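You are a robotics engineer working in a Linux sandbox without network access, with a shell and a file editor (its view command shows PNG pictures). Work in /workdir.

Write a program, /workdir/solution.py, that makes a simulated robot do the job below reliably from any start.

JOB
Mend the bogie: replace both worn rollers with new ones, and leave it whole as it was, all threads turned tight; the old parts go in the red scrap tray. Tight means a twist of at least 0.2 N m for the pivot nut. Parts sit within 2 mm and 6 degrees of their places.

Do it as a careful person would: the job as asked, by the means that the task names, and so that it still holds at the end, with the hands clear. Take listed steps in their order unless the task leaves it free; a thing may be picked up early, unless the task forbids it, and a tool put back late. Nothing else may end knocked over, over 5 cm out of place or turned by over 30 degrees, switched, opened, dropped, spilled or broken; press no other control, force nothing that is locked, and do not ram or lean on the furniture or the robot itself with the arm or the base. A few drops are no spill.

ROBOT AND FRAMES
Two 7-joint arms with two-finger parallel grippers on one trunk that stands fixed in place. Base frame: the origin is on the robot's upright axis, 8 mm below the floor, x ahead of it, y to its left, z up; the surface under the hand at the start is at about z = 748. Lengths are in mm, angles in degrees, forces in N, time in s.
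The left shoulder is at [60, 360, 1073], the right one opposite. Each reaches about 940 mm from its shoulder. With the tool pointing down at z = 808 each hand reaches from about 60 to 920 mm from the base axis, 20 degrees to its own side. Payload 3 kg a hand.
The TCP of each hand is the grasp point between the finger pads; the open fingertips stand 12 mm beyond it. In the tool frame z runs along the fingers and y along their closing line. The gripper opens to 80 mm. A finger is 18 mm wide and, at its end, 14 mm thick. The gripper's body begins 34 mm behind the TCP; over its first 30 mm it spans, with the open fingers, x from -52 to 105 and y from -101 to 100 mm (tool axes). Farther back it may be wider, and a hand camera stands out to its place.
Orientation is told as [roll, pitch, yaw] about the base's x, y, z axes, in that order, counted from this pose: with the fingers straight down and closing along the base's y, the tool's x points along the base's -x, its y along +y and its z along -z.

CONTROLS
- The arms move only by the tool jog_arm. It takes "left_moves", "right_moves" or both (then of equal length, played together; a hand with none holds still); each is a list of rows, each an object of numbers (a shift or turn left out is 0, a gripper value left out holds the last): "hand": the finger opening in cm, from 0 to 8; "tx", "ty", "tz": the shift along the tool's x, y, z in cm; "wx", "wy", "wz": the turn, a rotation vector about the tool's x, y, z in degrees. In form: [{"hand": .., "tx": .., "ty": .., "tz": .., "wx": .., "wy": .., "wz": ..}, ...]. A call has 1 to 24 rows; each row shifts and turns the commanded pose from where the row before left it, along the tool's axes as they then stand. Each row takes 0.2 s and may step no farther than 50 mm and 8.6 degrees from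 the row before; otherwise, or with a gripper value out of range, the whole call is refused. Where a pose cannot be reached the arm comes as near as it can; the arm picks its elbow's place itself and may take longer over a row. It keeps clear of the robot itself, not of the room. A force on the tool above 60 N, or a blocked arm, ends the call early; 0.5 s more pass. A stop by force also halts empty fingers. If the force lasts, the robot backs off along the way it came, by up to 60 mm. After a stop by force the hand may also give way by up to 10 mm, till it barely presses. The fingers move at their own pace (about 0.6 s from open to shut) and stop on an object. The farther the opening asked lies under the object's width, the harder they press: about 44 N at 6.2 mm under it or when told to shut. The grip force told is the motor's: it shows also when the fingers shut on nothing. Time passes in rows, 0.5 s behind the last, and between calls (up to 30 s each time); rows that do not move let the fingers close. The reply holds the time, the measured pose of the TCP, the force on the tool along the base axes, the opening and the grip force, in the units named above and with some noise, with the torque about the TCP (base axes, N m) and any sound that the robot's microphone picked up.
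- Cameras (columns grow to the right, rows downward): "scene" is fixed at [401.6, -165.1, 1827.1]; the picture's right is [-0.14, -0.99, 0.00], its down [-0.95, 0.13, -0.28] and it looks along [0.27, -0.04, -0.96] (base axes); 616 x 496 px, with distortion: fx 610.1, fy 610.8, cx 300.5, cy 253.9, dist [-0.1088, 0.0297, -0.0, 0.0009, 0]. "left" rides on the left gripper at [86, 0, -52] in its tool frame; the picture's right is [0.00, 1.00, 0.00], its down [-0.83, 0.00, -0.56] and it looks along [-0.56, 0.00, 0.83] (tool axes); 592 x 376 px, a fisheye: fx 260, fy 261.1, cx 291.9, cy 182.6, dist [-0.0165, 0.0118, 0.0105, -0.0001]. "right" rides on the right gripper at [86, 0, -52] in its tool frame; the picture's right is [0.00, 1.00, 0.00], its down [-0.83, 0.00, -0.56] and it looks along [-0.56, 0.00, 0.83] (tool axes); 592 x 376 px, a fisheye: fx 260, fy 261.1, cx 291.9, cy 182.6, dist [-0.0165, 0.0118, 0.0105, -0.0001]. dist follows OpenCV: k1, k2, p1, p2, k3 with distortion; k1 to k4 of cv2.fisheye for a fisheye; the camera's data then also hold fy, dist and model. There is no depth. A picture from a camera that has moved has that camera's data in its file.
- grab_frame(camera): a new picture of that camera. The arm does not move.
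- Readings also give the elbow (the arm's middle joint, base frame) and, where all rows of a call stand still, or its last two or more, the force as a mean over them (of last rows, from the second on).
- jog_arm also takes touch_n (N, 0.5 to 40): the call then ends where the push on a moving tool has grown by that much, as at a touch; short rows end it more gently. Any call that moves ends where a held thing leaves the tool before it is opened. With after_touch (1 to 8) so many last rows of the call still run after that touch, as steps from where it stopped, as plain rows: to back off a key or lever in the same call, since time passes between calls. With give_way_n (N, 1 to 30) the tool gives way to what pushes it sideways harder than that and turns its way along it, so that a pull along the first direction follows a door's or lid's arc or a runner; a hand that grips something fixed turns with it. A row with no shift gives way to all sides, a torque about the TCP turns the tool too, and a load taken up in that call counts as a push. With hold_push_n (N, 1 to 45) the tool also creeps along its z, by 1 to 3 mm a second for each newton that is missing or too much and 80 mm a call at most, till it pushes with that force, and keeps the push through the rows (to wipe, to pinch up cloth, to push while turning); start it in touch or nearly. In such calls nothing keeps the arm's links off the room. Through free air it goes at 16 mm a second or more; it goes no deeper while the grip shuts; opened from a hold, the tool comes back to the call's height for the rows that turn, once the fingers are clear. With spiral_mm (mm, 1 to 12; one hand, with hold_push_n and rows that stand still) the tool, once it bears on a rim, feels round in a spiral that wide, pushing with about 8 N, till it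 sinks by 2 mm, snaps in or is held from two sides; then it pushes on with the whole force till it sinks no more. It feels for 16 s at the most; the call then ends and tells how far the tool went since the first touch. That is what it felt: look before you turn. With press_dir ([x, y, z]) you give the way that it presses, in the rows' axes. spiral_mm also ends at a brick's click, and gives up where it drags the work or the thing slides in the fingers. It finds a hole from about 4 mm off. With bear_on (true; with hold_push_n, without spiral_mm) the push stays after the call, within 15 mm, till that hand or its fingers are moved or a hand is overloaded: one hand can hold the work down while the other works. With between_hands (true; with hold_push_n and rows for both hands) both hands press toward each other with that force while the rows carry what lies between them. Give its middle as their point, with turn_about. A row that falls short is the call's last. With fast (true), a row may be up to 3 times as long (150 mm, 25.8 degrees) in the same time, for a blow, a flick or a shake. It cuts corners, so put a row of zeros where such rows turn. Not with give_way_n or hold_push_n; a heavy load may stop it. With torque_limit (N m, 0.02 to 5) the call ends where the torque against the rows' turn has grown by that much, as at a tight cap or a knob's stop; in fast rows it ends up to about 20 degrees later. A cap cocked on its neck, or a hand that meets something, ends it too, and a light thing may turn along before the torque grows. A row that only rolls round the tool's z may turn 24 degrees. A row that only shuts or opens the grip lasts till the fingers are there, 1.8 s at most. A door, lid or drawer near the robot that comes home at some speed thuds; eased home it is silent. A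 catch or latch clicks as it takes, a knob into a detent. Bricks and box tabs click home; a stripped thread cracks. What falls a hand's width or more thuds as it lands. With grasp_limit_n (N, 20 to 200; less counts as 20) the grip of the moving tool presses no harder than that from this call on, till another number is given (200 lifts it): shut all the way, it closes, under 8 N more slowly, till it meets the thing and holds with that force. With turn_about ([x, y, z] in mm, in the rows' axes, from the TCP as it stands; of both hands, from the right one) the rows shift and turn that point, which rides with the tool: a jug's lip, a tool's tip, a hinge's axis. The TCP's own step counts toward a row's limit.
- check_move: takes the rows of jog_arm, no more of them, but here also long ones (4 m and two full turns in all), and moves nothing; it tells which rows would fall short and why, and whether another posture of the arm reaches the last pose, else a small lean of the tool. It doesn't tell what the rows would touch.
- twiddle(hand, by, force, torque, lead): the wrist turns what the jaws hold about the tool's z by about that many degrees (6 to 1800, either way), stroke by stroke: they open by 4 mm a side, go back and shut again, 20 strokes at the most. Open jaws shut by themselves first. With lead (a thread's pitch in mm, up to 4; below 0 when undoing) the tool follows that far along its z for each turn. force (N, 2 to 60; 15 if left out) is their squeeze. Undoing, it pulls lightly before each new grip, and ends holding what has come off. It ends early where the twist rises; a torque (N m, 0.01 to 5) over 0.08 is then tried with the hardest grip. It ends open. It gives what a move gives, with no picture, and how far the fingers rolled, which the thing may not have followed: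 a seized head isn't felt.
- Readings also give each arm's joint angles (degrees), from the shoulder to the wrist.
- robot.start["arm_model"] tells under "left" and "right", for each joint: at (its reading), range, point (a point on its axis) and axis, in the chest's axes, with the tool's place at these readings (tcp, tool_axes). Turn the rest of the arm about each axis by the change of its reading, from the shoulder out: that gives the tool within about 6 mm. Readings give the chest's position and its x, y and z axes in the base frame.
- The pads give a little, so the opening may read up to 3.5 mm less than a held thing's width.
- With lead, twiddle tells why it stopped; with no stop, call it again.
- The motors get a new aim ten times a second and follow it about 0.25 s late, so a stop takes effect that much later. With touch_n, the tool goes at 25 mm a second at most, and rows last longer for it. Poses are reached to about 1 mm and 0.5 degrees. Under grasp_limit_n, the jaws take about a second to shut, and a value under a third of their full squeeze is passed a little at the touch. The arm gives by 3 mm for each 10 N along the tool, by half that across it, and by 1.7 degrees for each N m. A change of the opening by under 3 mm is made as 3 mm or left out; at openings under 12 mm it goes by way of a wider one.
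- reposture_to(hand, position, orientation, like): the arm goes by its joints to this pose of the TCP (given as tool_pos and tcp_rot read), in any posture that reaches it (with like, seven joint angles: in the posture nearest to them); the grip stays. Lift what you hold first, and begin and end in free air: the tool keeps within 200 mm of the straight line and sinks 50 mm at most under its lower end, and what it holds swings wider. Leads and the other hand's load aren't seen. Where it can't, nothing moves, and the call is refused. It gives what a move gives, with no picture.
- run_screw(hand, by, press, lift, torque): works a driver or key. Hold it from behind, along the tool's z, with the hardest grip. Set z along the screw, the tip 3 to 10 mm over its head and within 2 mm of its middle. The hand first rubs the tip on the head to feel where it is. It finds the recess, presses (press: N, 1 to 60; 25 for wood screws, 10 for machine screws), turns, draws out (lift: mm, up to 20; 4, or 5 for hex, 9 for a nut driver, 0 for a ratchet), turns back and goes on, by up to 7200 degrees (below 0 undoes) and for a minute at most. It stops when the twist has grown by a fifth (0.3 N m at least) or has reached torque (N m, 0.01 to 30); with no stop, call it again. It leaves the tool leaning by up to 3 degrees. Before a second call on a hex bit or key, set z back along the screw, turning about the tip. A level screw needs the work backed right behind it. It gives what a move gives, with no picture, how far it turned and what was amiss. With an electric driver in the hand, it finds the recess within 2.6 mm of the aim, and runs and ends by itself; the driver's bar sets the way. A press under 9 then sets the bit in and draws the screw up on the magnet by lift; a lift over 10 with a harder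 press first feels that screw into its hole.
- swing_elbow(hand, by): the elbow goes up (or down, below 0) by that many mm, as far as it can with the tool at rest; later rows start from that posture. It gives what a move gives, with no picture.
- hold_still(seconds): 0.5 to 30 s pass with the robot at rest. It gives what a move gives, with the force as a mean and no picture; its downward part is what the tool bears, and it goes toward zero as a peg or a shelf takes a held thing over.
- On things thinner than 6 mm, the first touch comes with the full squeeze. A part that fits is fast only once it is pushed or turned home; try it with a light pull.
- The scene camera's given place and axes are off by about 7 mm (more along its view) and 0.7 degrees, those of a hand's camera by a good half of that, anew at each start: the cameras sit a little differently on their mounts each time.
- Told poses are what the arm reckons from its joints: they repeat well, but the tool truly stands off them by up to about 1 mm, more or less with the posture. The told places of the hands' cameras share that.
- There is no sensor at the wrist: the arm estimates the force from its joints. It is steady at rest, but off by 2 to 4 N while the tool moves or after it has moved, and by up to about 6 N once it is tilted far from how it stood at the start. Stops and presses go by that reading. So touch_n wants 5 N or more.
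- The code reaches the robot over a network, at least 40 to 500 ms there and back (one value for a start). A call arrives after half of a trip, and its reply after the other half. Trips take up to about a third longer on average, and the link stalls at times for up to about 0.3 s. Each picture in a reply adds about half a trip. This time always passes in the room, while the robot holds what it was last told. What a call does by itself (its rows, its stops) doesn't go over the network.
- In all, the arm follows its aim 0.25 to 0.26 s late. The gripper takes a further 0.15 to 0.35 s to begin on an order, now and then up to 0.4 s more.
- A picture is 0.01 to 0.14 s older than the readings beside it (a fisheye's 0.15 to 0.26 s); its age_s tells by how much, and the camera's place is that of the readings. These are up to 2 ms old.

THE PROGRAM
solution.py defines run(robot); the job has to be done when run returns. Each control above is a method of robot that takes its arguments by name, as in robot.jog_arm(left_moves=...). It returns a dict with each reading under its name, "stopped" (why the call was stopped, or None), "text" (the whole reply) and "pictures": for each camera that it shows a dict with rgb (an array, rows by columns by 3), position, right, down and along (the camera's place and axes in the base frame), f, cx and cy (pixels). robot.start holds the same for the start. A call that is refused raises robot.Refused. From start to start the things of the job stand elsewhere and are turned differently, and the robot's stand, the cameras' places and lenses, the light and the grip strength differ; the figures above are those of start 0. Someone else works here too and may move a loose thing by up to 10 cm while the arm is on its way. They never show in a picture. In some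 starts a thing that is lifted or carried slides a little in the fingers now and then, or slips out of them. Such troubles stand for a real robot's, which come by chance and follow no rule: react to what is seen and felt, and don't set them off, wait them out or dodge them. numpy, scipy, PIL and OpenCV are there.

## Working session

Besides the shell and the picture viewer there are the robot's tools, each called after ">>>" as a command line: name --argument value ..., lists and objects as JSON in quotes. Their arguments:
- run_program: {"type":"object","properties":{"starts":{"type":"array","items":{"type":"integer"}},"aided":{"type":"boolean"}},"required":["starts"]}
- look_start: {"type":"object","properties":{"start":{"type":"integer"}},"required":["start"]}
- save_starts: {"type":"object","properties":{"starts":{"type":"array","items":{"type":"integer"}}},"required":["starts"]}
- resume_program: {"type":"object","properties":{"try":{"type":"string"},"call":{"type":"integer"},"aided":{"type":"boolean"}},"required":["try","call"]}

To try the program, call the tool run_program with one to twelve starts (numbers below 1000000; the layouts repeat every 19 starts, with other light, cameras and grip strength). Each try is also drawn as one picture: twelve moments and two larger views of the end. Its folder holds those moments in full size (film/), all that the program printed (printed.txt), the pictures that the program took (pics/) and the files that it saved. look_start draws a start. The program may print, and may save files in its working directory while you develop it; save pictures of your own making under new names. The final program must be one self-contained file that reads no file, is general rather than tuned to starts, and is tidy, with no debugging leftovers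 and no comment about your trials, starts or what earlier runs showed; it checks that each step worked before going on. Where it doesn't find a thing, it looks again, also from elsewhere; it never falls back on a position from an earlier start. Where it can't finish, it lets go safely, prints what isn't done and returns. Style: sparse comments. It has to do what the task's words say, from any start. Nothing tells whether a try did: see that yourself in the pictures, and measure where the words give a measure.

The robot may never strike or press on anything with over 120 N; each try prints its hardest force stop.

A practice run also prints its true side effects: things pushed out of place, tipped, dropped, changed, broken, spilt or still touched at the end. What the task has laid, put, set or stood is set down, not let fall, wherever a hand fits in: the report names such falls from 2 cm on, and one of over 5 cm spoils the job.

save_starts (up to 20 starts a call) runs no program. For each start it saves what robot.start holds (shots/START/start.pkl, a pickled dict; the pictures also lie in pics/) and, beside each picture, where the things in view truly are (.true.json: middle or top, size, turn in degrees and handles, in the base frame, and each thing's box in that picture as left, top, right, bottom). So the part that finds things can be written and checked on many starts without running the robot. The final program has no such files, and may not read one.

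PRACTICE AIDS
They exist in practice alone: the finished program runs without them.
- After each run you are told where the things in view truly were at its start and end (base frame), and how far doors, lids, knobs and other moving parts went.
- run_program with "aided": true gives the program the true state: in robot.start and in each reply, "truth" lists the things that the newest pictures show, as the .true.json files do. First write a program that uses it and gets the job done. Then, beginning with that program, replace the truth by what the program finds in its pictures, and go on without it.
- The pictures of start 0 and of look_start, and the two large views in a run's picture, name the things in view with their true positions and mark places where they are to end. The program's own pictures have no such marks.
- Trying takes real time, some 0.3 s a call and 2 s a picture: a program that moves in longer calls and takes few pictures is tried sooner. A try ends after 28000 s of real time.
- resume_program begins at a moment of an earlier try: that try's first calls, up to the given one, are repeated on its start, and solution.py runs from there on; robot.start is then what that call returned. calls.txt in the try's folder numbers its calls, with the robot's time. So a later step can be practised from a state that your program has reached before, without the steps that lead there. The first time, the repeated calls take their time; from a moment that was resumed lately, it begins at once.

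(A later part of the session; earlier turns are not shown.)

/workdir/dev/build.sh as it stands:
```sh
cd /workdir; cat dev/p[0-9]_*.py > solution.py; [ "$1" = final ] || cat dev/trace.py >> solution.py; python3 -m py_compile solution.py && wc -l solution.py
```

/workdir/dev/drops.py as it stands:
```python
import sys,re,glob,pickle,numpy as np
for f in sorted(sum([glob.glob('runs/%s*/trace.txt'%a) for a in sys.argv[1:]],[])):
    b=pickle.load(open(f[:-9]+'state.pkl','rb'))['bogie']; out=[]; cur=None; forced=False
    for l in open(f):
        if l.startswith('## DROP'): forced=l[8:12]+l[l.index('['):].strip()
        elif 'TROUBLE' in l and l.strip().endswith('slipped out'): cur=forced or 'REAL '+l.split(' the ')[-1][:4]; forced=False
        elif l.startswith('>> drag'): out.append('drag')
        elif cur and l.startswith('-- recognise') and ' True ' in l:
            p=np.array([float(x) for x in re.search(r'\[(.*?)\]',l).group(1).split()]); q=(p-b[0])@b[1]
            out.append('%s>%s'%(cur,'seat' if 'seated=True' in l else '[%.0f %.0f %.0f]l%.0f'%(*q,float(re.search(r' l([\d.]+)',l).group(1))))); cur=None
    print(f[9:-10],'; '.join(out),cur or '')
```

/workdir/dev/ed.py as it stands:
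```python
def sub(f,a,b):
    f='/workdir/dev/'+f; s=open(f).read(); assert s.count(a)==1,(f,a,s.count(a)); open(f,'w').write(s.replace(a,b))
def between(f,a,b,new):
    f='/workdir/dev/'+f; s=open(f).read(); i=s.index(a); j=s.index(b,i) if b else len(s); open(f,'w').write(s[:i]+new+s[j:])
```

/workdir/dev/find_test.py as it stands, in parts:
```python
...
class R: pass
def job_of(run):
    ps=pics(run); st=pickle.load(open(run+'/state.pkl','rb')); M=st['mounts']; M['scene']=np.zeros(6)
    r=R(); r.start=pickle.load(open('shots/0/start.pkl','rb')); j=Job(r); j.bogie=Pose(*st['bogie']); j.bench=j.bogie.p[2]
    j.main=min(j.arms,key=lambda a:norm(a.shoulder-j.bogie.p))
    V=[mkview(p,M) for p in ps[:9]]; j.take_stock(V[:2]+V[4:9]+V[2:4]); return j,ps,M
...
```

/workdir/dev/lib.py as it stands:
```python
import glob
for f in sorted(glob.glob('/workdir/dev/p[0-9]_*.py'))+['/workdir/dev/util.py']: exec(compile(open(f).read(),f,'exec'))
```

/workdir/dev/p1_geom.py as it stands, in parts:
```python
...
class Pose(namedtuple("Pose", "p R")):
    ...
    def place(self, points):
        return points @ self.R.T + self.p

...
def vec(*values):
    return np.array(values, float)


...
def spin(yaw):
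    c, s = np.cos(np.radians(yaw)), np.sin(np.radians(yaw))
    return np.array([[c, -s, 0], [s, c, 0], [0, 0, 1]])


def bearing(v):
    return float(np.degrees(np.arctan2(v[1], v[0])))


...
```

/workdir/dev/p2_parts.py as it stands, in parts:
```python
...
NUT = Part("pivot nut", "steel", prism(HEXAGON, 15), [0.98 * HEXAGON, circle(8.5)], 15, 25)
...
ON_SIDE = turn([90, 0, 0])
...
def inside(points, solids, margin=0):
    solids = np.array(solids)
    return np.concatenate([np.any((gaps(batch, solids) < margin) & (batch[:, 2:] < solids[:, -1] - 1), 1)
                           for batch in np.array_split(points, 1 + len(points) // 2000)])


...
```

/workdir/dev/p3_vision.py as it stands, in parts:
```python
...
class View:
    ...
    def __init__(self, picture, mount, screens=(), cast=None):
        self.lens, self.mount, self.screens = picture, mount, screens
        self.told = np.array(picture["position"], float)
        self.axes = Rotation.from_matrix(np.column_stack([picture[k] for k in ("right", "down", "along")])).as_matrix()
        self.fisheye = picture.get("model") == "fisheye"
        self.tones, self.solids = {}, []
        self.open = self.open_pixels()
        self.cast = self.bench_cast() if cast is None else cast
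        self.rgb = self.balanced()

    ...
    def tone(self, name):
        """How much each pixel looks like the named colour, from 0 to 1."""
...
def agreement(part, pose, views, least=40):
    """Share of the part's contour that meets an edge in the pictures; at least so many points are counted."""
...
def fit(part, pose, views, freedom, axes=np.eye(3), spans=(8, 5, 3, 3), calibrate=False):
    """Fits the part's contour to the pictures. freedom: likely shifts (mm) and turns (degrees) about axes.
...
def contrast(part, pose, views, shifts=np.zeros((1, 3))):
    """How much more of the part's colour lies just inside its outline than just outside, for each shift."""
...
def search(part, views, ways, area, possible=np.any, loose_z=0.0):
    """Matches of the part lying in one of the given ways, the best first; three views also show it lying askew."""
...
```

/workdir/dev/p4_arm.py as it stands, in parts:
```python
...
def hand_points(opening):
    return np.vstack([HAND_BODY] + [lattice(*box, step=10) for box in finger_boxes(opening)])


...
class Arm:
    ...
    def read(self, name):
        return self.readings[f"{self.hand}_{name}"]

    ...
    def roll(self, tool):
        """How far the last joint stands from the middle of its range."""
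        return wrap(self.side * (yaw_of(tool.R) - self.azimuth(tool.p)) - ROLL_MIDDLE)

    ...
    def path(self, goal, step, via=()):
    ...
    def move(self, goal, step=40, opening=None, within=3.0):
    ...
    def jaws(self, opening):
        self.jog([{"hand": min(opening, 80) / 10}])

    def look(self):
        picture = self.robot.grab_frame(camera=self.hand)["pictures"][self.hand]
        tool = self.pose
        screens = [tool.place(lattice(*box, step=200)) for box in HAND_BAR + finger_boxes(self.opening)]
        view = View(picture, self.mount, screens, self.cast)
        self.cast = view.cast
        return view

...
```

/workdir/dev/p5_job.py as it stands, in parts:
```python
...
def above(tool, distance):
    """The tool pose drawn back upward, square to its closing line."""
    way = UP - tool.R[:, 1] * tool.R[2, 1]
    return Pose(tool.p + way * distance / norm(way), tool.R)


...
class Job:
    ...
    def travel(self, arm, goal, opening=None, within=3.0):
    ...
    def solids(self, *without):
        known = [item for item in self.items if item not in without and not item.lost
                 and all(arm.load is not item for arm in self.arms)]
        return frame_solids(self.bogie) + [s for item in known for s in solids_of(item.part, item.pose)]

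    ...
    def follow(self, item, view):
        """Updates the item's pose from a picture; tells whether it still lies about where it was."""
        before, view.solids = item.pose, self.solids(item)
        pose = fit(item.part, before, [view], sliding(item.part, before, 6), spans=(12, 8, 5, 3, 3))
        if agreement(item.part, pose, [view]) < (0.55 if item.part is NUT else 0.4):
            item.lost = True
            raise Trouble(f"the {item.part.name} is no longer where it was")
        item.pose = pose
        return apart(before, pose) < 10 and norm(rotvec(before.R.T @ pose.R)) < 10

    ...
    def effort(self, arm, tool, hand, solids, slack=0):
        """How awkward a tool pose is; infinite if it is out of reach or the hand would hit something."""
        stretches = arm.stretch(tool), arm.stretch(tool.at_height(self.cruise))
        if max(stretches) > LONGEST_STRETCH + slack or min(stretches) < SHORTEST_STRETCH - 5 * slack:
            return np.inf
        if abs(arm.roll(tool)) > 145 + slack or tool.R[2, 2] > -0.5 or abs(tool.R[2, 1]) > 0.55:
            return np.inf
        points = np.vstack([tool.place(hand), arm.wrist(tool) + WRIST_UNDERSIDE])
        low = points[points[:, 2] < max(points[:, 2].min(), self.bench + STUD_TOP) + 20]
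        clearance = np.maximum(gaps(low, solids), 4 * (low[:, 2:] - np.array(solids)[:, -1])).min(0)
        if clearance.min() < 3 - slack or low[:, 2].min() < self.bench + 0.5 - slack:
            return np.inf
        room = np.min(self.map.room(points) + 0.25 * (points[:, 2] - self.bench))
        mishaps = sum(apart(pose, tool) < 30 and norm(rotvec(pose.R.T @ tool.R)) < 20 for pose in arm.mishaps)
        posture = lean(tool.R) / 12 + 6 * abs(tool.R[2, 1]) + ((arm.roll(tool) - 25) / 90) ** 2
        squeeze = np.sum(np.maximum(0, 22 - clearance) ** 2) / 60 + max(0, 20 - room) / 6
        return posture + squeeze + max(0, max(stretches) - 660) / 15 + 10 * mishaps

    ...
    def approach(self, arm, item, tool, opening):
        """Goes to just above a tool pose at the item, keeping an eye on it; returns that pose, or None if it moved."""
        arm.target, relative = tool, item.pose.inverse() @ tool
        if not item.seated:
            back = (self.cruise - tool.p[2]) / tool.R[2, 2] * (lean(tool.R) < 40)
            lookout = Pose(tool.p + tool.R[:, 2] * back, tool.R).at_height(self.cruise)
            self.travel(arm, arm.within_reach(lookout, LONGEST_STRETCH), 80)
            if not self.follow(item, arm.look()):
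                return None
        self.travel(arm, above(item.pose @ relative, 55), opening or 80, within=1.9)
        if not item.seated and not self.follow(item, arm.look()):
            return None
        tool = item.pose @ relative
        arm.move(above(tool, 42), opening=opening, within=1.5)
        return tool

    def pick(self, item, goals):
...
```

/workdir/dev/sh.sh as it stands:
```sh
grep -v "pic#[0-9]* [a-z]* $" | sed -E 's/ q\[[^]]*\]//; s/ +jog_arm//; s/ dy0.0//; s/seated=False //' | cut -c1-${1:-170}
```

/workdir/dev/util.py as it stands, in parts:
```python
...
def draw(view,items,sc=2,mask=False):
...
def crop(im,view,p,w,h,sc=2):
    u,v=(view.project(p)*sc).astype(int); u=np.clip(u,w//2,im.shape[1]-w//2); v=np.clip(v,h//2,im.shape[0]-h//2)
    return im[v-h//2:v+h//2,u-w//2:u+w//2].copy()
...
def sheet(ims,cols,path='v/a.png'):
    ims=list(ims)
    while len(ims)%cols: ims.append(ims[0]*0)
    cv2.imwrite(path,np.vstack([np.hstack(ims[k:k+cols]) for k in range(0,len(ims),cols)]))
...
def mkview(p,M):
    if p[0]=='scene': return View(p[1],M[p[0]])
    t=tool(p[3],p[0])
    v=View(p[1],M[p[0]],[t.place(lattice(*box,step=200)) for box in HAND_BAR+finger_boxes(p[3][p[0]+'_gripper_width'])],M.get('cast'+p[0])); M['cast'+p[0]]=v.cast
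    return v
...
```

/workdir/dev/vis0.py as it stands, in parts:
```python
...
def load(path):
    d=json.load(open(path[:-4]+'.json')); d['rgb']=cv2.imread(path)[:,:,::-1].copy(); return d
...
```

```bash
cd /workdir; grep -n -B14 -A3 "passed its limit" runs/039_start6/trace.txt | sh dev/sh.sh 190 | head -60; echo; grep -n "best_grip\|best_drag\|TROUBLE\|STOP" runs/039_start17/trace.txt | sh dev/sh.sh 150 | sed -n 3,30p
```

```text
100--- sits_at pivot nut False [745.8 50.5 863.3] y97.0 l0.0 ag0.21 co-0.01 ERR [31.8 100.5 124.3] dy-27.0 tilt0
101--- recognise pivot nut True [714.4 -50.8 739.1] y55.8 l0.0 ag0.93 co0.57 ERR [0.4 -0.8 0.1] dy-8.2 tilt0
102->> transfer pivot nut
103->> pick pivot nut
104--- best_grip None
105->> drag pivot nut
106--- best_drag right [713.9 -49.5 760.7] yaw -70 tilt 24 by [-34 -9 0]
107-84 t336 l [478.0 399.3 1080.9] [-0.1 0.1 0.2] w80.0 F[-2 -3 1]  
108-85 t339 r [739.7 -121.1 931.4] [-0.2 24.0 -70.2] w80.0 F[-1 -0 3]  
109-86   pic#21 right hand cleaner tin [927 -478 773] y-108 t0
110--- follow pivot nut True [713.8 -50.7 739.1] y63.0 l0.0 ag1.00 co0.77 ERR [-0.2 -0.7 0.1] dy-1.0 tilt0
111-87 t341 r [713.1 -49.3 931.5] [0.1 23.7 -62.8] w80.0 F[-1 -0 2]  
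112-88 t343 r [718.0 -49.0 837.1] [4.3 24.4 -60.7] w79.0 F[-11 -5 40]  
113:89 t344 r [720.7 -48.6 836.5] [4.8 24.1 -60.6] w80.0 F[1 -0 2]  STOP r 2: the force on the tool passed its limit at 74 N (the readings are from after the stop)
114:!! TROUBLE in drag : the right arm was stopped: stopped in row 2 (right hand): the force on the tool passed its limit at 74 N (the readings are from after the stop); the commanded pose i
115->> recover 
116-90 t345 l [478.1 399.5 1080.8] [0.0 0.1 0.2] w80.0 F[-2 -2 1]  
117-91 t346 r [720.4 -48.5 837.1] [3.9 24.0 -61.2] w80.0 F[-2 -1 6]  
118-92 t348 r [720.0 -48.4 930.3] [3.4 24.0 -61.2] w80.0 F[-1 -0 2]  
119->> pick pivot nut
120--- best_grip None
121->> drag pivot nut
122--- best_drag right [713.4 -49.4 760.7] yaw -70 tilt 24 by [-122 -45 0]
123-93 t352 r [740.4 -120.5 931.8] [-0.1 24.2 -70.0] w80.0 F[0 1 1]  
125--- follow pivot nut True [714.1 -50.6 739.1] y62.7 l0.0 ag1.00 co0.78 ERR [0.1 -0.6 0.1] dy-1.3 tilt0
126-95 t354 r [712.7 -48.8 931.3] [0.3 23.8 -69.9] w80.0 F[-1 1 1]  
127:96 t355 r [715.4 -49.8 837.5] [0.0 23.9 -70.6] w80.0 F[-2 -0 4]  STOP r 4: the force on the tool passed its limit at 98 N (the readings are from after the stop)
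128:!! TROUBLE in drag : the right arm was stopped: stopped in row 4 (right hand): the force on the tool passed its limit at 98 N (the readings are from after the stop); the commanded pose i
129->> recover 
130-97 t356 l [478.7 399.3 1080.5] [0.0 0.1 0.2] w80.0 F[-1 -3 0]  
131-98 t357 r [715.4 -49.8 837.5] [0.0 23.9 -70.6] w80.0 F[-1 0 4]  
--
521-371 t1090 r [686.4 -9.5 941.6] [-0.2 -10.0 -53.7] w80.0 F[-0 -1 1]  
523--- sits_at pivot nut False [747.3 49.8 857.5] y96.7 l0.0 ag0.27 co0.10 ERR [37.3 88.8 118.5] dy-19.3 tilt0
524--- recognise pivot nut True [917.8 -139.5 743.9] y-20.9 l90.0 ag0.60 co0.26 ERR [207.8 -100.5 4.9] dy-16.9 tilt0
525->> pick pivot nut
526--- best_grip None
527->> drag pivot nut
528--- best_drag right [913.8 -144.6 770.1] yaw 20 tilt 40 by [-53 38 0]
529-373 t1101 r [786.5 -190.9 932.4] [-0.4 -40.2 20.1] w80.0 F[-0 -3 2]  
531-!! TROUBLE in follow : the pivot nut is no longer where it was
532->> recover 
533-375 t1102 l [480.2 400.0 1080.7] [0.1 -0.3 -0.3] w80.0 F[-3 -2 -1]  
534-376 t1103 r [786.4 -190.6 932.2] [-0.4 -40.1 20.1] w80.0 F[-0 -3 2]  
535:!! TROUBLE in transfer : the pivot nut could not be brought to its place (the pivot nut cannot be found; the pivot nut is no longer where it was; the right arm was stopped: stopped in ro
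536->> withdraw 
537-377 t1106 r [480.4 -402.2 1080.1] [0.1 -0.2 0.3] w80.0 F[1 -2 2]  

113:-- best_grip None
115:-- best_drag right [748.2 -117.0 778.9] yaw -70 tilt 36 by [-85 -4 0]
150:-- best_grip right [658.9 -120.3 758.5] yaw 2 tilt 0
158:121 t395 r [658.5 -119.9 788.4] [-0.2 -0.4 1.0] w37.2 F[0 0 1] {'touch_n': 7} STOP r 6: touch
159:!! TROUBLE in pick : the fingers touched something on the way to the pivot nut
174:-- best_grip left [658.9 -120.3 761.9] yaw -29 tilt 30
208:-- best_grip None
210:-- best_drag right [713.1 -115.7 778.9] yaw 50 tilt 32 by [-110 59 0]
217:!! TROUBLE in follow : the pivot nut is no longer where it was
232:-- best_grip None
234:-- best_drag right [713.0 -115.3 778.9] yaw 50 tilt 32 by [-109 60 0]
268:-- best_grip right [602.9 -61.7 754.5] yaw 54 tilt 0
273:-- best_grip right [603.3 -61.3 754.5] yaw 7 tilt 0
380:-- best_grip left [528.6 598.7 754.5] yaw -240 tilt 0
384:!! TROUBLE in follow : the pivot nut is no longer where it was
412:-- best_grip None
414:-- best_drag left [701.2 -18.2 803.9] yaw 0 tilt 36 by [-70 -1 0]
417:!! TROUBLE in follow : the pivot nut is no longer where it was
502:-- best_grip right [699.4 -68.4 866.2] yaw -255 tilt 48
506:!! TROUBLE in follow : the pivot nut is no longer where it was
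510:!! TROUBLE in transfer : the pivot nut could not be brought to its place (the pivot nut is no longer where it was)
```

```bash
cd /workdir; cat > dev/t.py <<'EOF'
import sys; sys.path.insert(0,'dev')
from ed import *
sub('p5_job.py','''        self.travel(arm, above(item.pose @ relative, 55), opening or 80, within=1.9)
        if not item.seated and not self.follow(item, arm.look()):
            return None
        tool = item.pose @ relative
        arm.move(above(tool, 42), opening=opening, within=1.5)
        return tool
''','''        hand, solids, height = hand_points(opening or 80), self.solids(item), 42
        while inside(above(item.pose @ relative, height - 5).place(hand), solids, 2).any():
            height += 10
        self.travel(arm, above(item.pose @ relative, height + 13), opening or 80, within=1.9)
        if not item.seated and not self.follow(item, arm.look()):
            return None
        if not opening:
            arm.jaws(0)
        arm.move(above(item.pose @ relative, height), opening=opening, within=1.5)
        return item.pose @ relative
''')
sub('p5_job.py','''            item.lost = True
            arm.jaws(0)
            force =''','''            item.lost = True
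            force =''')
sub('p5_job.py','''        squeeze = np.sum(''','''        turning = abs(arm.roll(tool) - arm.roll(arm.pose)) / 60 if arm.load else 0
        squeeze = np.sum(''')
sub('p5_job.py','''        return posture + squeeze +''','''        return posture + turning + squeeze +''')
EOF
python3 dev/t.py; sh dev/build.sh
```

```text
1595 solution.py
```

>>> run_program --starts '[302,400,401,402,403,404,405,406,407,408,409,410]' --aided true

```text
start 302: the program ran to its end; ended at 788 s after 276 calls; force stops 0; side effects: none; picture: runs/040_start302/film.png
truly, at the start (base frame, mm): side plate middle [744.0, -17.0, 844.0], turned -91.0 degrees; new roller middle [905.0, 265.0, 770.0], turned -65.0 degrees; new roller middle [724.0, 204.0, 770.0], turned -61.0 degrees; pivot nut middle [744.0, -17.0, 857.0], turned 40.0 degrees; worn roller middle [745.0, 31.0, 808.0], turned -91.0 degrees; worn roller middle [744.0, -65.0, 808.0], turned -91.0 degrees; red scrap tray top [756.0, -237.0, 744.0], turned -91.0 degrees; red steel tray middle [756.0, -237.0, 758.0], turned -91.0 degrees
truly, at the end (base frame, mm): side plate middle [745.0, -16.0, 844.0], turned -91.0 degrees; new roller middle [745.0, 31.0, 808.0], turned -108.0 degrees; new roller middle [744.0, -65.0, 808.0], turned -92.0 degrees; pivot nut middle [744.0, -17.0, 857.0], turned -103.0 degrees; worn roller middle [732.0, -184.0, 774.0], turned -109.0 degrees; worn roller middle [759.0, -289.0, 774.0], turned -60.0 degrees; red scrap tray top [757.0, -237.0, 744.0], turned -91.0 degrees
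The bogie is mended.

start 400: the program ran to its end; ended at 6613 s after 2696 calls; force stops 0; side effects: none; picture: runs/040_start400/film.png
truly, at the start (base frame, mm): side plate middle [756.0, 94.0, 842.0], turned -85.0 degrees; new roller middle [646.0, 251.0, 768.0], turned -109.0 degrees; new roller middle [800.0, 271.0, 768.0], turned 84.0 degrees; pivot nut middle [756.0, 94.0, 854.0], turned -85.0 degrees; worn roller middle [752.0, 142.0, 806.0], turned -85.0 degrees; worn roller middle [761.0, 46.0, 806.0], turned -85.0 degrees; red scrap tray top [792.0, -123.0, 742.0], turned -85.0 degrees; red steel tray middle [792.0, -123.0, 756.0], turned -85.0 degrees
truly, at the end (base frame, mm): side plate middle [756.0, 94.0, 842.0], turned -85.0 degrees; new roller middle [761.0, 46.0, 806.0], turned -148.0 degrees; new roller middle [752.0, 142.0, 806.0], turned 74.0 degrees; pivot nut middle [756.0, 94.0, 854.0], turned 83.0 degrees; worn roller middle [787.0, -74.0, 772.0], turned -87.0 degrees; worn roller middle [795.0, -178.0, 772.0], turned -96.0 degrees; red scrap tray top [792.0, -124.0, 742.0], turned -85.0 degrees
t709 TROUBLE follow the pivot nut is no longer where it was
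t882 TROUBLE follow the pivot nut is no longer where it was
t1064 TROUBLE drag no hand can get at the pivot nut
t1168 TROUBLE comb_bench the pivot nut cannot be found
t1326 TROUBLE comb_bench the pivot nut cannot be found
t1390 TROUBLE comb_bench the pivot nut cannot be found
t1572 TROUBLE see_nut the nut is not seen on the stud
t1807 TROUBLE follow the pivot nut is no longer where it was
t1983 TROUBLE drag no hand can get at the pivot nut
The bogie is mended.

start 401: the program ran to its end; ended at 747 s after 249 calls; force stops 0; side effects: none; picture: runs/040_start401/film.png
truly, at the start (base frame, mm): side plate middle [775.0, -38.0, 834.0], turned -96.0 degrees; new roller middle [699.0, 156.0, 760.0], turned 174.0 degrees; new roller middle [824.0, 199.0, 760.0], turned -71.0 degrees; pivot nut middle [775.0, -38.0, 847.0], turned -2.0 degrees; worn roller middle [781.0, 9.0, 798.0], turned -96.0 degrees; worn roller middle [770.0, -86.0, 798.0], turned -96.0 degrees; red scrap tray top [766.0, -259.0, 734.0], turned -96.0 degrees; red steel tray middle [766.0, -259.0, 748.0], turned -96.0 degrees
truly, at the end (base frame, mm): side plate middle [776.0, -39.0, 834.0], turned -96.0 degrees; new roller middle [770.0, -86.0, 798.0], turned -177.0 degrees; new roller middle [781.0, 9.0, 798.0], turned -122.0 degrees; pivot nut middle [775.0, -38.0, 847.0], turned -112.0 degrees; worn roller middle [773.0, -209.0, 764.0], turned -111.0 degrees; worn roller middle [763.0, -312.0, 764.0], turned -81.0 degrees; red scrap tray top [767.0, -259.0, 734.0], turned -96.0 degrees
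The bogie is mended.

start 402: the program ran to its end; ended at 805 s after 270 calls; force stops 0; side effects: none; picture: runs/040_start402/film.png
truly, at the start (base frame, mm): side plate middle [778.0, 70.0, 841.0], turned -84.0 degrees; new roller middle [620.0, 100.0, 767.0], turned 15.0 degrees; new roller middle [671.0, 337.0, 767.0], turned 16.0 degrees; pivot nut middle [778.0, 70.0, 854.0], turned -84.0 degrees; worn roller middle [773.0, 118.0, 805.0], turned -84.0 degrees; worn roller middle [782.0, 22.0, 805.0], turned -84.0 degrees; red scrap tray top [814.0, -148.0, 741.0], turned -84.0 degrees; red steel tray middle [814.0, -148.0, 755.0], turned -84.0 degrees
truly, at the end (base frame, mm): side plate middle [778.0, 69.0, 841.0], turned -84.0 degrees; new roller middle [773.0, 118.0, 805.0], turned 5.0 degrees; new roller middle [782.0, 22.0, 805.0], turned -38.0 degrees; pivot nut middle [778.0, 70.0, 854.0], turned -100.0 degrees; worn roller middle [772.0, -88.0, 771.0], turned -100.0 degrees; worn roller middle [821.0, -204.0, 771.0], turned -84.0 degrees; red scrap tray top [814.0, -148.0, 741.0], turned -84.0 degrees
The bogie is mended.

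start 403: the program ran to its end; ended at 662 s after 238 calls; force stops 0; side effects: none; picture: runs/040_start403/film.png
truly, at the start (base frame, mm): side plate middle [738.0, -128.0, 835.0], turned -96.0 degrees; new roller middle [692.0, 14.0, 761.0], turned 65.0 degrees; new roller middle [812.0, 175.0, 761.0], turned 118.0 degrees; pivot nut middle [738.0, -128.0, 851.0], turned 132.0 degrees; worn roller middle [743.0, -80.0, 799.0], turned -96.0 degrees; worn roller middle [732.0, -176.0, 799.0], turned -96.0 degrees; red scrap tray top [729.0, -348.0, 735.0], turned -96.0 degrees; red steel tray middle [729.0, -348.0, 749.0], turned -96.0 degrees
truly, at the end (base frame, mm): side plate middle [738.0, -128.0, 835.0], turned -96.0 degrees; new roller middle [733.0, -176.0, 799.0], turned -77.0 degrees; new roller middle [743.0, -80.0, 799.0], turned 66.0 degrees; pivot nut middle [738.0, -128.0, 848.0], turned 128.0 degrees; worn roller middle [735.0, -297.0, 765.0], turned -126.0 degrees; worn roller middle [722.0, -400.0, 765.0], turned -111.0 degrees; red scrap tray top [729.0, -348.0, 735.0], turned -96.0 degrees; red steel tray middle [729.0, -348.0, 749.0], turned -96.0 degrees
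The bogie is mended.

start 404: the program ran to its end; ended at 701 s after 279 calls; force stops 0; side effects: none; picture: runs/040_start404/film.png
truly, at the start (base frame, mm): side plate middle [762.0, -30.0, 843.0], turned -93.0 degrees; new roller middle [846.0, 232.0, 769.0], turned -14.0 degrees; new roller middle [715.0, 267.0, 769.0], turned -160.0 degrees; pivot nut middle [762.0, -30.0, 860.0], turned -172.0 degrees; worn roller middle [764.0, 18.0, 807.0], turned -93.0 degrees; worn roller middle [759.0, -78.0, 807.0], turned -93.0 degrees; red scrap tray top [766.0, -250.0, 743.0], turned -93.0 degrees; red steel tray middle [766.0, -250.0, 757.0], turned -93.0 degrees
truly, at the end (base frame, mm): side plate middle [762.0, -30.0, 843.0], turned -93.0 degrees; new roller middle [764.0, 18.0, 807.0], turned -76.0 degrees; new roller middle [759.0, -78.0, 807.0], turned 168.0 degrees; pivot nut middle [762.0, -30.0, 856.0], turned -111.0 degrees; worn roller middle [768.0, -198.0, 773.0], turned -107.0 degrees; worn roller middle [764.0, -304.0, 773.0], turned -78.0 degrees; red scrap tray top [766.0, -250.0, 743.0], turned -93.0 degrees
t290 TROUBLE follow the new roller is no longer where it was
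The bogie is mended.

start 405: the program ran to its end; ended at 733 s after 261 calls; force stops 0; side effects: none; picture: runs/040_start405/film.png
truly, at the start (base frame, mm): side plate middle [747.0, 51.0, 835.0], turned -86.0 degrees; new roller middle [763.0, 249.0, 761.0], turned -11.0 degrees; new roller middle [634.0, 297.0, 761.0], turned -10.0 degrees; pivot nut middle [747.0, 51.0, 849.0], turned 81.0 degrees; worn roller middle [743.0, 99.0, 799.0], turned -86.0 degrees; worn roller middle [750.0, 4.0, 799.0], turned -86.0 degrees; red scrap tray top [776.0, -167.0, 735.0], turned -86.0 degrees; red steel tray middle [776.0, -167.0, 749.0], turned -86.0 degrees
truly, at the end (base frame, mm): side plate middle [747.0, 52.0, 835.0], turned -86.0 degrees; new roller middle [743.0, 99.0, 799.0], turned -38.0 degrees; new roller middle [750.0, 4.0, 799.0], turned -51.0 degrees; pivot nut middle [747.0, 51.0, 848.0], turned 12.0 degrees; worn roller middle [772.0, -114.0, 765.0], turned -86.0 degrees; worn roller middle [781.0, -218.0, 765.0], turned -71.0 degrees; red scrap tray top [776.0, -167.0, 735.0], turned -86.0 degrees
The bogie is mended.

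start 406: the program ran to its end; ended at 884 s after 281 calls; force stops 0; side effects: none; picture: runs/040_start406/film.png
truly, at the start (base frame, mm): side plate middle [762.0, 68.0, 840.0], turned -87.0 degrees; new roller middle [852.0, 251.0, 766.0], turned 73.0 degrees; new roller middle [781.0, 410.0, 766.0], turned -165.0 degrees; pivot nut middle [762.0, 68.0, 853.0], turned -87.0 degrees; worn roller middle [760.0, 116.0, 804.0], turned -87.0 degrees; worn roller middle [764.0, 20.0, 804.0], turned -87.0 degrees; red scrap tray top [787.0, -151.0, 740.0], turned -87.0 degrees; red steel tray middle [787.0, -151.0, 754.0], turned -87.0 degrees
truly, at the end (base frame, mm): side plate middle [762.0, 67.0, 840.0], turned -87.0 degrees; new roller middle [760.0, 116.0, 804.0], turned 30.0 degrees; new roller middle [765.0, 20.0, 804.0], turned 138.0 degrees; pivot nut middle [762.0, 68.0, 853.0], turned -43.0 degrees; worn roller middle [761.0, -101.0, 770.0], turned -117.0 degrees; worn roller middle [791.0, -206.0, 770.0], turned -73.0 degrees; red scrap tray top [787.0, -151.0, 740.0], turned -87.0 degrees
The bogie is mended.

start 407: the program ran to its end; ended at 658 s after 243 calls; force stops 0; side effects: none; picture: runs/040_start407/film.png
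truly, at the start (base frame, mm): side plate middle [769.0, -121.0, 853.0], turned -93.0 degrees; new roller middle [827.0, 204.0, 779.0], turned 91.0 degrees; new roller middle [615.0, -39.0, 779.0], turned -13.0 degrees; pivot nut middle [769.0, -121.0, 869.0], turned -168.0 degrees; worn roller middle [771.0, -73.0, 817.0], turned -93.0 degrees; worn roller middle [766.0, -169.0, 817.0], turned -93.0 degrees; red scrap tray top [773.0, -341.0, 753.0], turned -93.0 degrees; red steel tray middle [773.0, -341.0, 767.0], turned -93.0 degrees
truly, at the end (base frame, mm): side plate middle [769.0, -121.0, 853.0], turned -93.0 degrees; new roller middle [771.0, -73.0, 817.0], turned 59.0 degrees; new roller middle [766.0, -169.0, 817.0], turned -121.0 degrees; pivot nut middle [769.0, -121.0, 865.0], turned -166.0 degrees; worn roller middle [777.0, -289.0, 783.0], turned -123.0 degrees; worn roller middle [768.0, -392.0, 783.0], turned -108.0 degrees; red scrap tray top [774.0, -342.0, 753.0], turned -93.0 degrees; red steel tray middle [774.0, -342.0, 767.0], turned -93.0 degrees
The bogie is mended.

start 408: the program ran to its end; ended at 788 s after 339 calls; force stops 0; side effects: none; picture: runs/040_start408/film.png
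truly, at the start (base frame, mm): side plate middle [775.0, -107.0, 835.0], turned -90.0 degrees; new roller middle [854.0, 125.0, 761.0], turned 106.0 degrees; new roller middle [668.0, -16.0, 761.0], turned -92.0 degrees; pivot nut middle [775.0, -107.0, 851.0], turned -169.0 degrees; worn roller middle [775.0, -59.0, 799.0], turned -90.0 degrees; worn roller middle [776.0, -155.0, 799.0], turned -90.0 degrees; red scrap tray top [791.0, -327.0, 735.0], turned -90.0 degrees; red steel tray middle [791.0, -327.0, 749.0], turned -90.0 degrees
truly, at the end (base frame, mm): side plate middle [776.0, -106.0, 835.0], turned -90.0 degrees; new roller middle [776.0, -59.0, 799.0], turned 62.0 degrees; new roller middle [776.0, -154.0, 799.0], turned 112.0 degrees; pivot nut middle [775.0, -107.0, 847.0], turned -164.0 degrees; worn roller middle [791.0, -275.0, 765.0], turned -120.0 degrees; worn roller middle [794.0, -379.0, 765.0], turned -59.0 degrees; red scrap tray top [791.0, -327.0, 735.0], turned -90.0 degrees
t340 TROUBLE follow the new roller is no longer where it was
The bogie is mended.

start 409: the program ran to its end; ended at 634 s after 233 calls; force stops 0; side effects: none; picture: runs/040_start409/film.png
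truly, at the start (base frame, mm): side plate middle [797.0, -102.0, 853.0], turned -96.0 degrees; new roller middle [655.0, -99.0, 779.0], turned 64.0 degrees; new roller middle [738.0, 141.0, 779.0], turned 61.0 degrees; pivot nut middle [797.0, -102.0, 870.0], turned -106.0 degrees; worn roller middle [802.0, -54.0, 817.0], turned -96.0 degrees; worn roller middle [792.0, -149.0, 817.0], turned -96.0 degrees; red scrap tray top [788.0, -322.0, 753.0], turned -96.0 degrees
truly, at the end (base frame, mm): side plate middle [797.0, -102.0, 853.0], turned -96.0 degrees; new roller middle [802.0, -54.0, 817.0], turned 73.0 degrees; new roller middle [792.0, -150.0, 817.0], turned 70.0 degrees; pivot nut middle [797.0, -102.0, 866.0], turned -108.0 degrees; worn roller middle [793.0, -271.0, 783.0], turned -111.0 degrees; worn roller middle [785.0, -376.0, 783.0], turned -81.0 degrees; red scrap tray top [788.0, -322.0, 753.0], turned -96.0 degrees
The bogie is mended.

start 410: the program ran to its end; ended at 657 s after 238 calls; force stops 0; side effects: none; picture: runs/040_start410/film.png
truly, at the start (base frame, mm): side plate middle [760.0, -116.0, 839.0], turned -94.0 degrees; new roller middle [651.0, -13.0, 765.0], turned -66.0 degrees; new roller middle [764.0, 181.0, 765.0], turned 65.0 degrees; pivot nut middle [760.0, -116.0, 854.0], turned -16.0 degrees; worn roller middle [764.0, -69.0, 803.0], turned -94.0 degrees; worn roller middle [756.0, -164.0, 803.0], turned -94.0 degrees; red scrap tray top [758.0, -337.0, 739.0], turned -94.0 degrees
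truly, at the end (base frame, mm): side plate middle [760.0, -117.0, 839.0], turned -95.0 degrees; new roller middle [757.0, -164.0, 803.0], turned -40.0 degrees; new roller middle [764.0, -69.0, 803.0], turned 31.0 degrees; pivot nut middle [760.0, -116.0, 851.0], turned -169.0 degrees; worn roller middle [763.0, -285.0, 769.0], turned -124.0 degrees; worn roller middle [755.0, -387.0, 769.0], turned -109.0 degrees; red scrap tray top [758.0, -337.0, 739.0], turned -94.0 degrees; red steel tray middle [758.0, -337.0, 753.0], turned -94.0 degrees
The bogie is mended.
```

```bash
cd /workdir; python3 dev/drops.py 040; du -sh runs; df -h . | tail -1
```

```text
start302 REAL new >[135 83 30]l0 
start400 REAL new >[167 -50 30]l0; REAL pivo>[-140 169 12]l90; drag; drag; drag; drag; drag; drag; drag; drag; drag; drag; drag; drag; drag; drag; drag; drag 
start401  
start402  
start403  
start404  
start405  
start406  
start407  
start408 REAL new >[-1 92 29]l90; REAL new >[30 78 29]l90 
start409  
start410  
11G	runs
/dev/vda        252G   13G   69G  16% /
```

```bash
cd /workdir; n=$(grep -n "pivot nut slipped" runs/040_start400/trace.txt | head -1 | cut -d: -f1); sed -n "$((n-6)),$((n+75))p" runs/040_start400/trace.txt | grep -v "jog_arm.* w\(79\|80\)\.[0-9] F[^{]*$" | grep -v "sits_at" | sh dev/sh.sh 170; grep -o "pivot nut \[[^;]*" runs/040_start400/trace.txt
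```

```text
210 t543 l [598.1 133.7 764.9] [-0.1 0.0 -30.5] w24.4 F[1 -2 -2]  
>> put 
211   pic#50 left pivot nut [598 134 758] y30 t0
-- check_grip held [0.4 0.1 6.4] [90.1 155.8 -0.1] | [597.8 133.9 758.5] y29.6 l0.0 ag0.86 co-0.16 ERR [-0.2 -0.1 0.5] dy-0.4 tilt0
212 t546 l [731.4 100.7 892.8] [-0.2 0.2 -25.7] w0.0 F[-1 -2 -2]  STOP r 8: the held thing left the tool SOUND [('heard', 'thud')]
213   hold_still t548 r [481.2 -400.8 1080.1] [-0.2 -0.1 0.1] w79.9 F[-2 -3 1] {'seconds': 1} 
!! TROUBLE in put : the pivot nut slipped out
>> recover 
214 t549 l [731.4 100.8 892.7] [-0.2 0.2 -25.7] w50.2 F[-1 -1 -2]  
215 t551 l [731.6 101.0 937.6] [-0.2 0.2 -25.7] w50.2 F[1 -1 -0]  
>> find pivot nut
218   pic#51 left pivot nut [601 -67 751] y75 t90
-- recognise pivot nut True [600.7 -60.8 750.1] y-113.8 l90.0 ag0.66 co0.40 ERR [-0.3 6.2 -0.9] dy-8.8 tilt90
-- recognise pivot nut False [600.7 -60.8 750.1] y-113.8 l90.0 ag0.37 co0.16 ERR [-0.3 6.2 -0.9] dy-8.8 tilt90
>> comb_bench pivot nut
-- recognise pivot nut True [1005.6 -448.4 750.1] y-87.2 l90.0 ag0.52 co0.38 ERR [404.6 -381.4 -0.9] dy17.8 tilt90
-- recognise pivot nut True [1170.4 -307.5 745.3] y16.4 l0.0 ag0.58 co0.48 ERR [569.4 -240.5 -5.7] dy1.4 tilt90
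-- recognise pivot nut True seated=True [756.6 94.3 866.8] y95.2 l0.0 ag0.44 co0.07 ERR [155.6 161.3 115.8] dy20.2 tilt90
-- recognise pivot nut False seated=True [756.6 94.3 866.8] y95.2 l0.0 ag0.27 co-0.05 ERR [155.6 161.3 115.8] dy20.2 tilt90
>> comb_bench pivot nut
-- recognise pivot nut False seated=True [756.6 94.3 866.8] y95.2 l0.0 ag0.30 co0.09 ERR [155.6 161.3 115.8] dy20.2 tilt90
pivot nut [756 94 854] y-85 t0
pivot nut [756 94 859] y95 t0
pivot nut [756 94 864] y-84 t0
pivot nut [756 94 887] y86 t1
pivot nut [597 134 757] y30 t1
pivot nut [597 133 745] y30 t0
pivot nut [598 134 758] y30 t0
pivot nut [601 -67 751] y75 t90
pivot nut [600 -62 767] y79 t90
pivot nut [617 12 767] y119 t15
pivot nut [616 13 745] y118 t0
pivot nut [616 13 758] y118 t0
pivot nut [756 95 885] y95 t0
pivot nut [756 94 866] y95 t0
pivot nut [756 94 860] y124 t0
pivot nut [756 94 855] y133 t0
```

```bash
cd /workdir; ls -la runs/040_start400/log.pkl; cat > dev/t.py <<'EOF'
import sys; sys.path.insert(0,'dev')
from lib import *
run='runs/040_start400'
L=pickle.load(open(run+'/log.pkl','rb'))
if len(L)>1000: pickle.dump(L[:520],open(run+'/log.pkl','wb'))
del L
from find_test import *
j,ps,M=job_of(run)
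ims=[]
V=[mkview(p,M) for p in ps[51:57]]
best=max((fit(NUT,Pose(vec(601,-67,750.5),spin(y)@ON_SIDE),V,[1,1,0.3,0,0,5],spans=(3,3,3)) for y in range(0,180,10)),key=lambda p:agreement(NUT,p,V))
print(best.p,bearing(best.R[:,0]),[(round(agreement(NUT,best,[v]),2),round(contrast(NUT,best,[v])[0],2)) for v in V])
for v in V: ims.append(crop(draw(v,[],5),v,best.p,220,220,5))
for v in V: ims.append(crop(draw(v,[(NUT,best)],5),v,best.p,220,220,5))
for v in V: ims.append(crop(cv2.resize(cv2.cvtColor((v.tone('steel')*255).astype(np.uint8),8),None,fx=5,fy=5),v,best.p,220,220,5))
sheet(ims,6)
EOF
python3 dev/t.py; grep "recognise pivot nut True \(seated=False \)\[6\|follow pivot" runs/040_start400/trace.txt | cut -c1-120 | head -30
```

```text
-rw-r--r-- 1 agent agent 631776907 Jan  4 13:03 runs/040_start400/log.pkl
-- follow pivot nut True [597.3 133.6 745.3] y31.2 l0.0 ag0.95 co0.32 ERR [0.3 0.6 0.3] dy1.2 tilt0
-- follow pivot nut True [597.4 132.9 745.3] y29.0 l0.0 ag0.83 co0.36 ERR [0.4 -0.1 0.3] dy-1.0 tilt0
-- follow pivot nut True [597.7 133.5 745.3] y29.6 l0.0 ag0.90 co0.31 ERR [0.7 0.5 0.3] dy-0.4 tilt0
-- recognise pivot nut True seated=False [600.7 -60.8 750.1] y-113.8 l90.0 ag0.66 co0.40 ERR [-0.3 6.2 -0.9] dy-8.8 tilt
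-- recognise pivot nut True seated=False [602.2 -67.2 753.1] y-10.3 l90.0 ag0.66 co0.28 ERR [1.2 -0.2 2.1] dy-25.3 tilt9
-- recognise pivot nut True seated=False [600.3 -70.0 750.1] y32.3 l90.0 ag0.68 co0.61 ERR [-0.7 -3.0 -0.9] dy17.3 tilt9
-- recognise pivot nut True seated=False [600.4 -69.4 750.1] y37.9 l90.0 ag0.77 co0.62 ERR [-0.6 -2.4 -0.9] dy22.9 tilt9
-- recognise pivot nut True seated=False [600.3 -68.2 750.1] y-109.8 l90.0 ag0.83 co0.62 ERR [-0.7 -1.2 -0.9] dy-4.8 til
-- recognise pivot nut True seated=False [600.2 -67.6 750.1] y164.6 l90.0 ag0.66 co0.22 ERR [-0.8 -0.6 -0.9] dy29.6 tilt
-- recognise pivot nut True seated=False [600.0 -69.7 750.1] y48.8 l90.0 ag0.74 co0.59 ERR [-1.0 -2.7 -0.9] dy-26.2 tilt
-- recognise pivot nut True seated=False [600.0 -67.2 750.1] y42.0 l90.0 ag0.75 co0.57 ERR [-1.0 -0.2 -0.9] dy27.0 tilt9
-- follow pivot nut False [744.2 1.2 775.1] y-75.6 l90.0 ag0.65 co0.19 ERR [143.2 68.2 24.1] dy29.4 tilt90
-- recognise pivot nut True seated=False [601.1 -67.1 752.7] y-14.8 l90.0 ag0.61 co0.24 ERR [0.1 -0.1 1.7] dy-29.8 tilt9
-- follow pivot nut False [748.2 2.3 775.1] y-79.1 l90.0 ag0.63 co0.16 ERR [147.2 69.3 24.1] dy25.9 tilt90
-- recognise pivot nut True seated=False [601.5 -66.8 752.9] y166.9 l90.0 ag0.67 co0.27 ERR [0.5 0.2 1.9] dy-28.1 tilt90
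-- follow pivot nut True [603.0 -60.4 750.1] y75.7 l90.0 ag0.57 co0.05 ERR [2.0 6.6 -0.9] dy0.7 tilt90
-- follow pivot nut True [602.7 -62.3 750.1] y81.7 l90.0 ag0.70 co0.34 ERR [1.7 4.7 -0.9] dy6.7 tilt90
-- recognise pivot nut True seated=False [616.1 13.0 745.3] y57.0 l0.0 ag0.93 co0.59 ERR [0.1 0.0 0.3] dy-1.0 tilt0
-- follow pivot nut True [616.2 12.8 745.3] y58.1 l0.0 ag0.83 co0.52 ERR [0.2 -0.2 0.3] dy0.1 tilt0
-- follow pivot nut True [616.4 13.6 745.3] y58.6 l0.0 ag0.78 co0.29 ERR [0.4 0.6 0.3] dy0.6 tilt0Traceback (most recent call last):
  File "/workdir/dev/t.py", line 8, in <module>
    j,ps,M=job_of(run)
           ~~~~~~^^^^^
  File "/workdir/dev/find_test.py", line 6, in job_of
    ps=pics(run); st=pickle.load(open(run+'/state.pkl','rb')); M=st['mounts']; M['scene']=np.zeros(6)
  File "/workdir/dev/util.py", line 21, in pics
    L=pickle.load(open(run+'/log.pkl','rb')); out=[]; last=None
                       ~~~^~~~~~~~~~~
TypeError: unsupported operand type(s) for +: 'function' and 'str'
```

View /workdir/v/a.png

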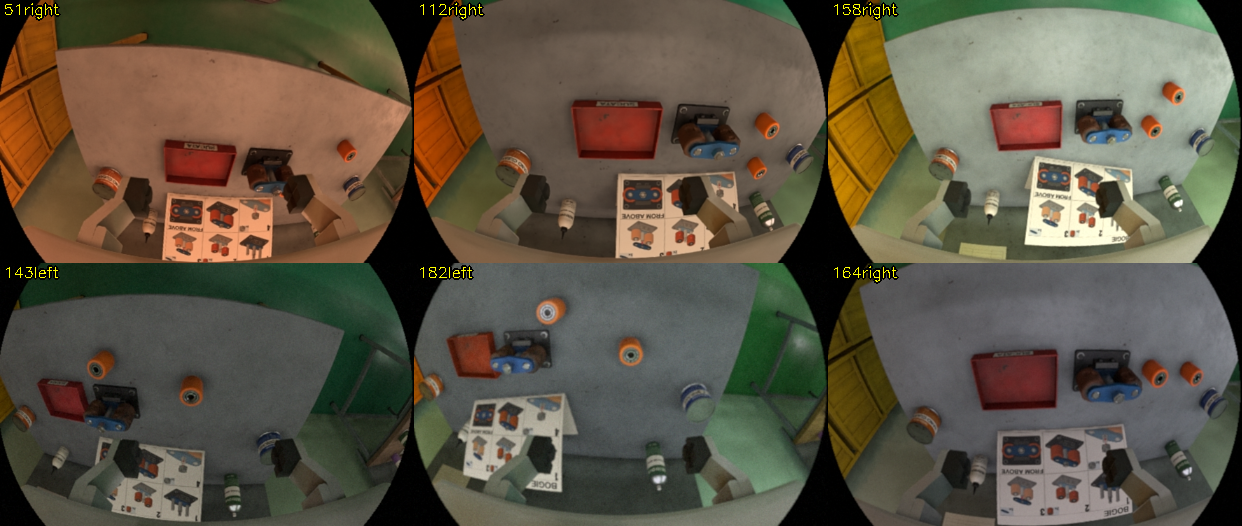

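```bash
cd /workdir; cat > dev/t.py <<'EOF'
import sys; sys.path.insert(0,'dev')
from find_test import *
j,ps,M=job_of('runs/040_start400')
ims=[]
V=[mkview(p,M) for p in ps[51:57]]
best=max((fit(NUT,Pose(vec(601,-67,750.5),spin(y)@ON_SIDE),V,[1,1,0.3,0,0,5],spans=(3,3,3)) for y in range(0,180,10)),key=lambda p:agreement(NUT,p,V))
print(best.p,bearing(best.R[:,0]),[(round(agreement(NUT,best,[v]),2),round(contrast(NUT,best,[v])[0],2)) for v in V])
for v in V: ims.append(crop(draw(v,[],5),v,best.p,220,220,5))
for v in V: ims.append(crop(draw(v,[(NUT,best)],5),v,best.p,220,220,5))
for v in V: ims.append(crop(cv2.resize(cv2.cvtColor((v.tone('steel')*255).astype(np.uint8),8),None,fx=5,fy=5),v,best.p,220,220,5))
sheet(ims,6)
EOF
python3 dev/t.py
```

```text
[601.21 -66.85 750.65] 78.30306847322022 [(np.float64(0.52), np.float64(0.31)), (np.float64(0.47), np.float64(-0.08)), (np.float64(0.0), np.float64(0.0)), (np.float64(0.67), np.float64(0.03)), (np.float64(0.73), np.float64(0.43)), (np.float64(0.69), np.float64(0.43))]
```

View /workdir/v/a.png

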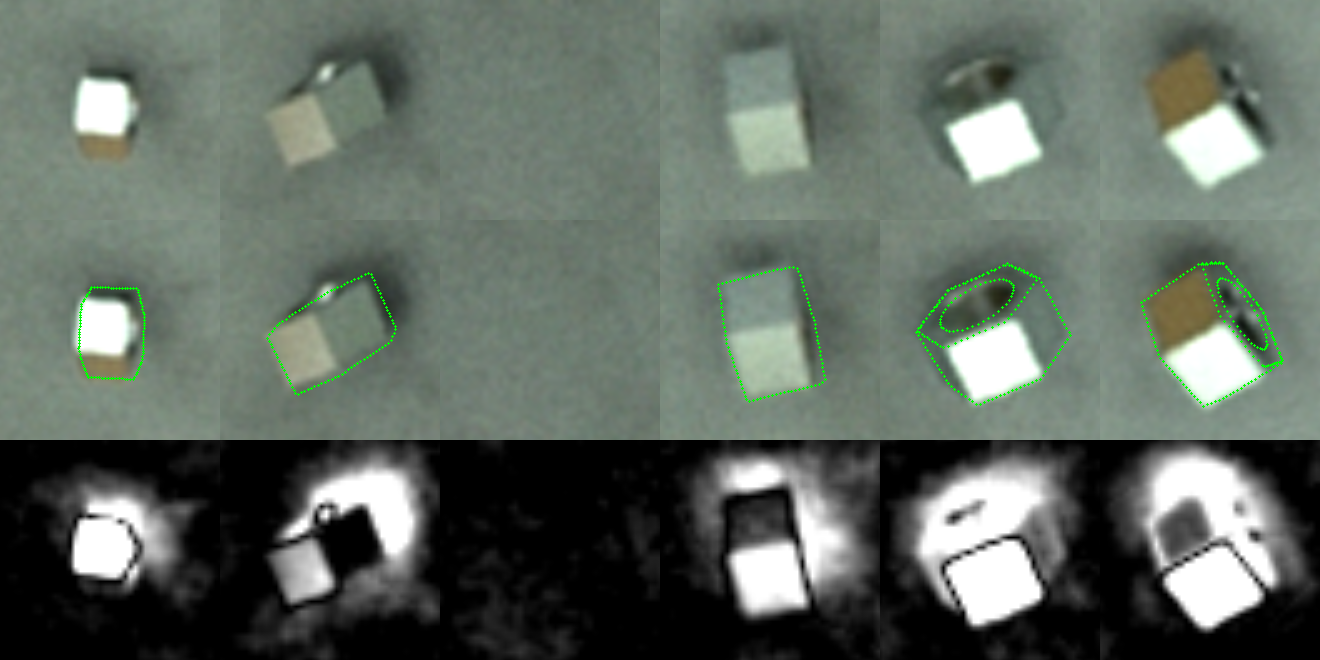

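```bash
cd /workdir; cat > dev/nutset.py <<'EOF'
import sys; sys.path.insert(0,'dev')
from find_test import *
import os,gc
os.makedirs('dev/nuts',exist_ok=True)
for f in sorted(glob.glob('runs/0[1-4]*/trace.txt')):
    d=f[:-10]; txt=open(f).read()
    if 'find pivot nut' not in txt or 'pivot nut [' not in txt or int(d[5:8])<14 or os.path.exists('dev/nuts/%s.pkl'%d[5:]): continue
    try: j,ps,M=job_of(d)
    except Exception as e: print(d,'skip',repr(e)[:60]); continue
    cases=[]; recent=[]; late=False; seen=set(); per={}
    for l in txt.split('\n'):
        m=re.search(r'pic#(\d+)',l)
        if m: recent.append(int(m.group(1)))
        if l.startswith('>> transfer new'): late=True
        if l.startswith('>> find') or l.startswith('>> comb') or l.startswith('-- follow'): recent=[]
        if l.startswith('-- recognise'):
            if 'pivot nut' in l[:25] and len(recent) in(2,3):
                t=[t for k in recent for t in ps[k][2] if t['name']=='pivot nut']
                vis=bool(t)
                t=t or [t for k in range(recent[0],-1,-1) for t in ps[k][2] if t['name']=='pivot nut'][:1]
                t=t[-1]; tk=tuple(np.round(np.array(t['centre'])/4))
                key=(tk,tuple(np.round(np.array(ps[recent[1]][1]['position'])/40)))
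                if key not in seen and per.get(tk,0)<9:
                    seen.add(key); per[tk]=per.get(tk,0)+1
                    cases.append(dict(pics=[ps[k] for k in recent],truth=t,vis=vis,late=late,n=recent[0],
                        others=[x for k in recent for x in ps[k][2] if x['name'] in('worn roller','red scrap tray')]))
            recent=[]
    st=dict(bogie=tuple(j.bogie),items=[tuple(i.pose) for i in j.items],map=(j.map.distance,j.map.surface),M=M,cases=cases)
    pickle.dump(st,open('dev/nuts/%s.pkl'%d[5:],'wb')); print(d,len(cases),flush=True); del j,ps,cases,st; gc.collect()
EOF
python3 dev/nutset.py 2>&1 | tr '\n' ';'; du -sh dev/nuts
```

```text
runs/016_start11 0;runs/020_start1 1;runs/020_start3 2;runs/020_start6 1;runs/020_start7 2;runs/020_start9 1;runs/021_start13 1;runs/021_start18 1;runs/021_start25 3;runs/023_start13 1;runs/023_start14 1;runs/023_start16 2;runs/023_start19 1;runs/023_start22 2;runs/023_start24 4;runs/023_start26 2;runs/023_start28 3;runs/023_start29 6;runs/023_start30 skip FileNotFoundError(2, 'No such file or directory');runs/036_start164 1;runs/039_start0 19;runs/039_start1 9;runs/039_start12 8;runs/039_start15 9;runs/039_start17 16;runs/039_start18 6;runs/039_start2 20;runs/039_start4 21;runs/039_start5 6;runs/039_start6 18;runs/039_start7 9;runs/039_start9 9;Traceback (most recent call last):;  File "/workdir/dev/nutset.py", line 18, in <module>;    t=[t for k in recent for t in ps[k][2] if t['name']=='pivot nut'];                                  ~~^^^;IndexError: list index out of range;347M	dev/nuts
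```

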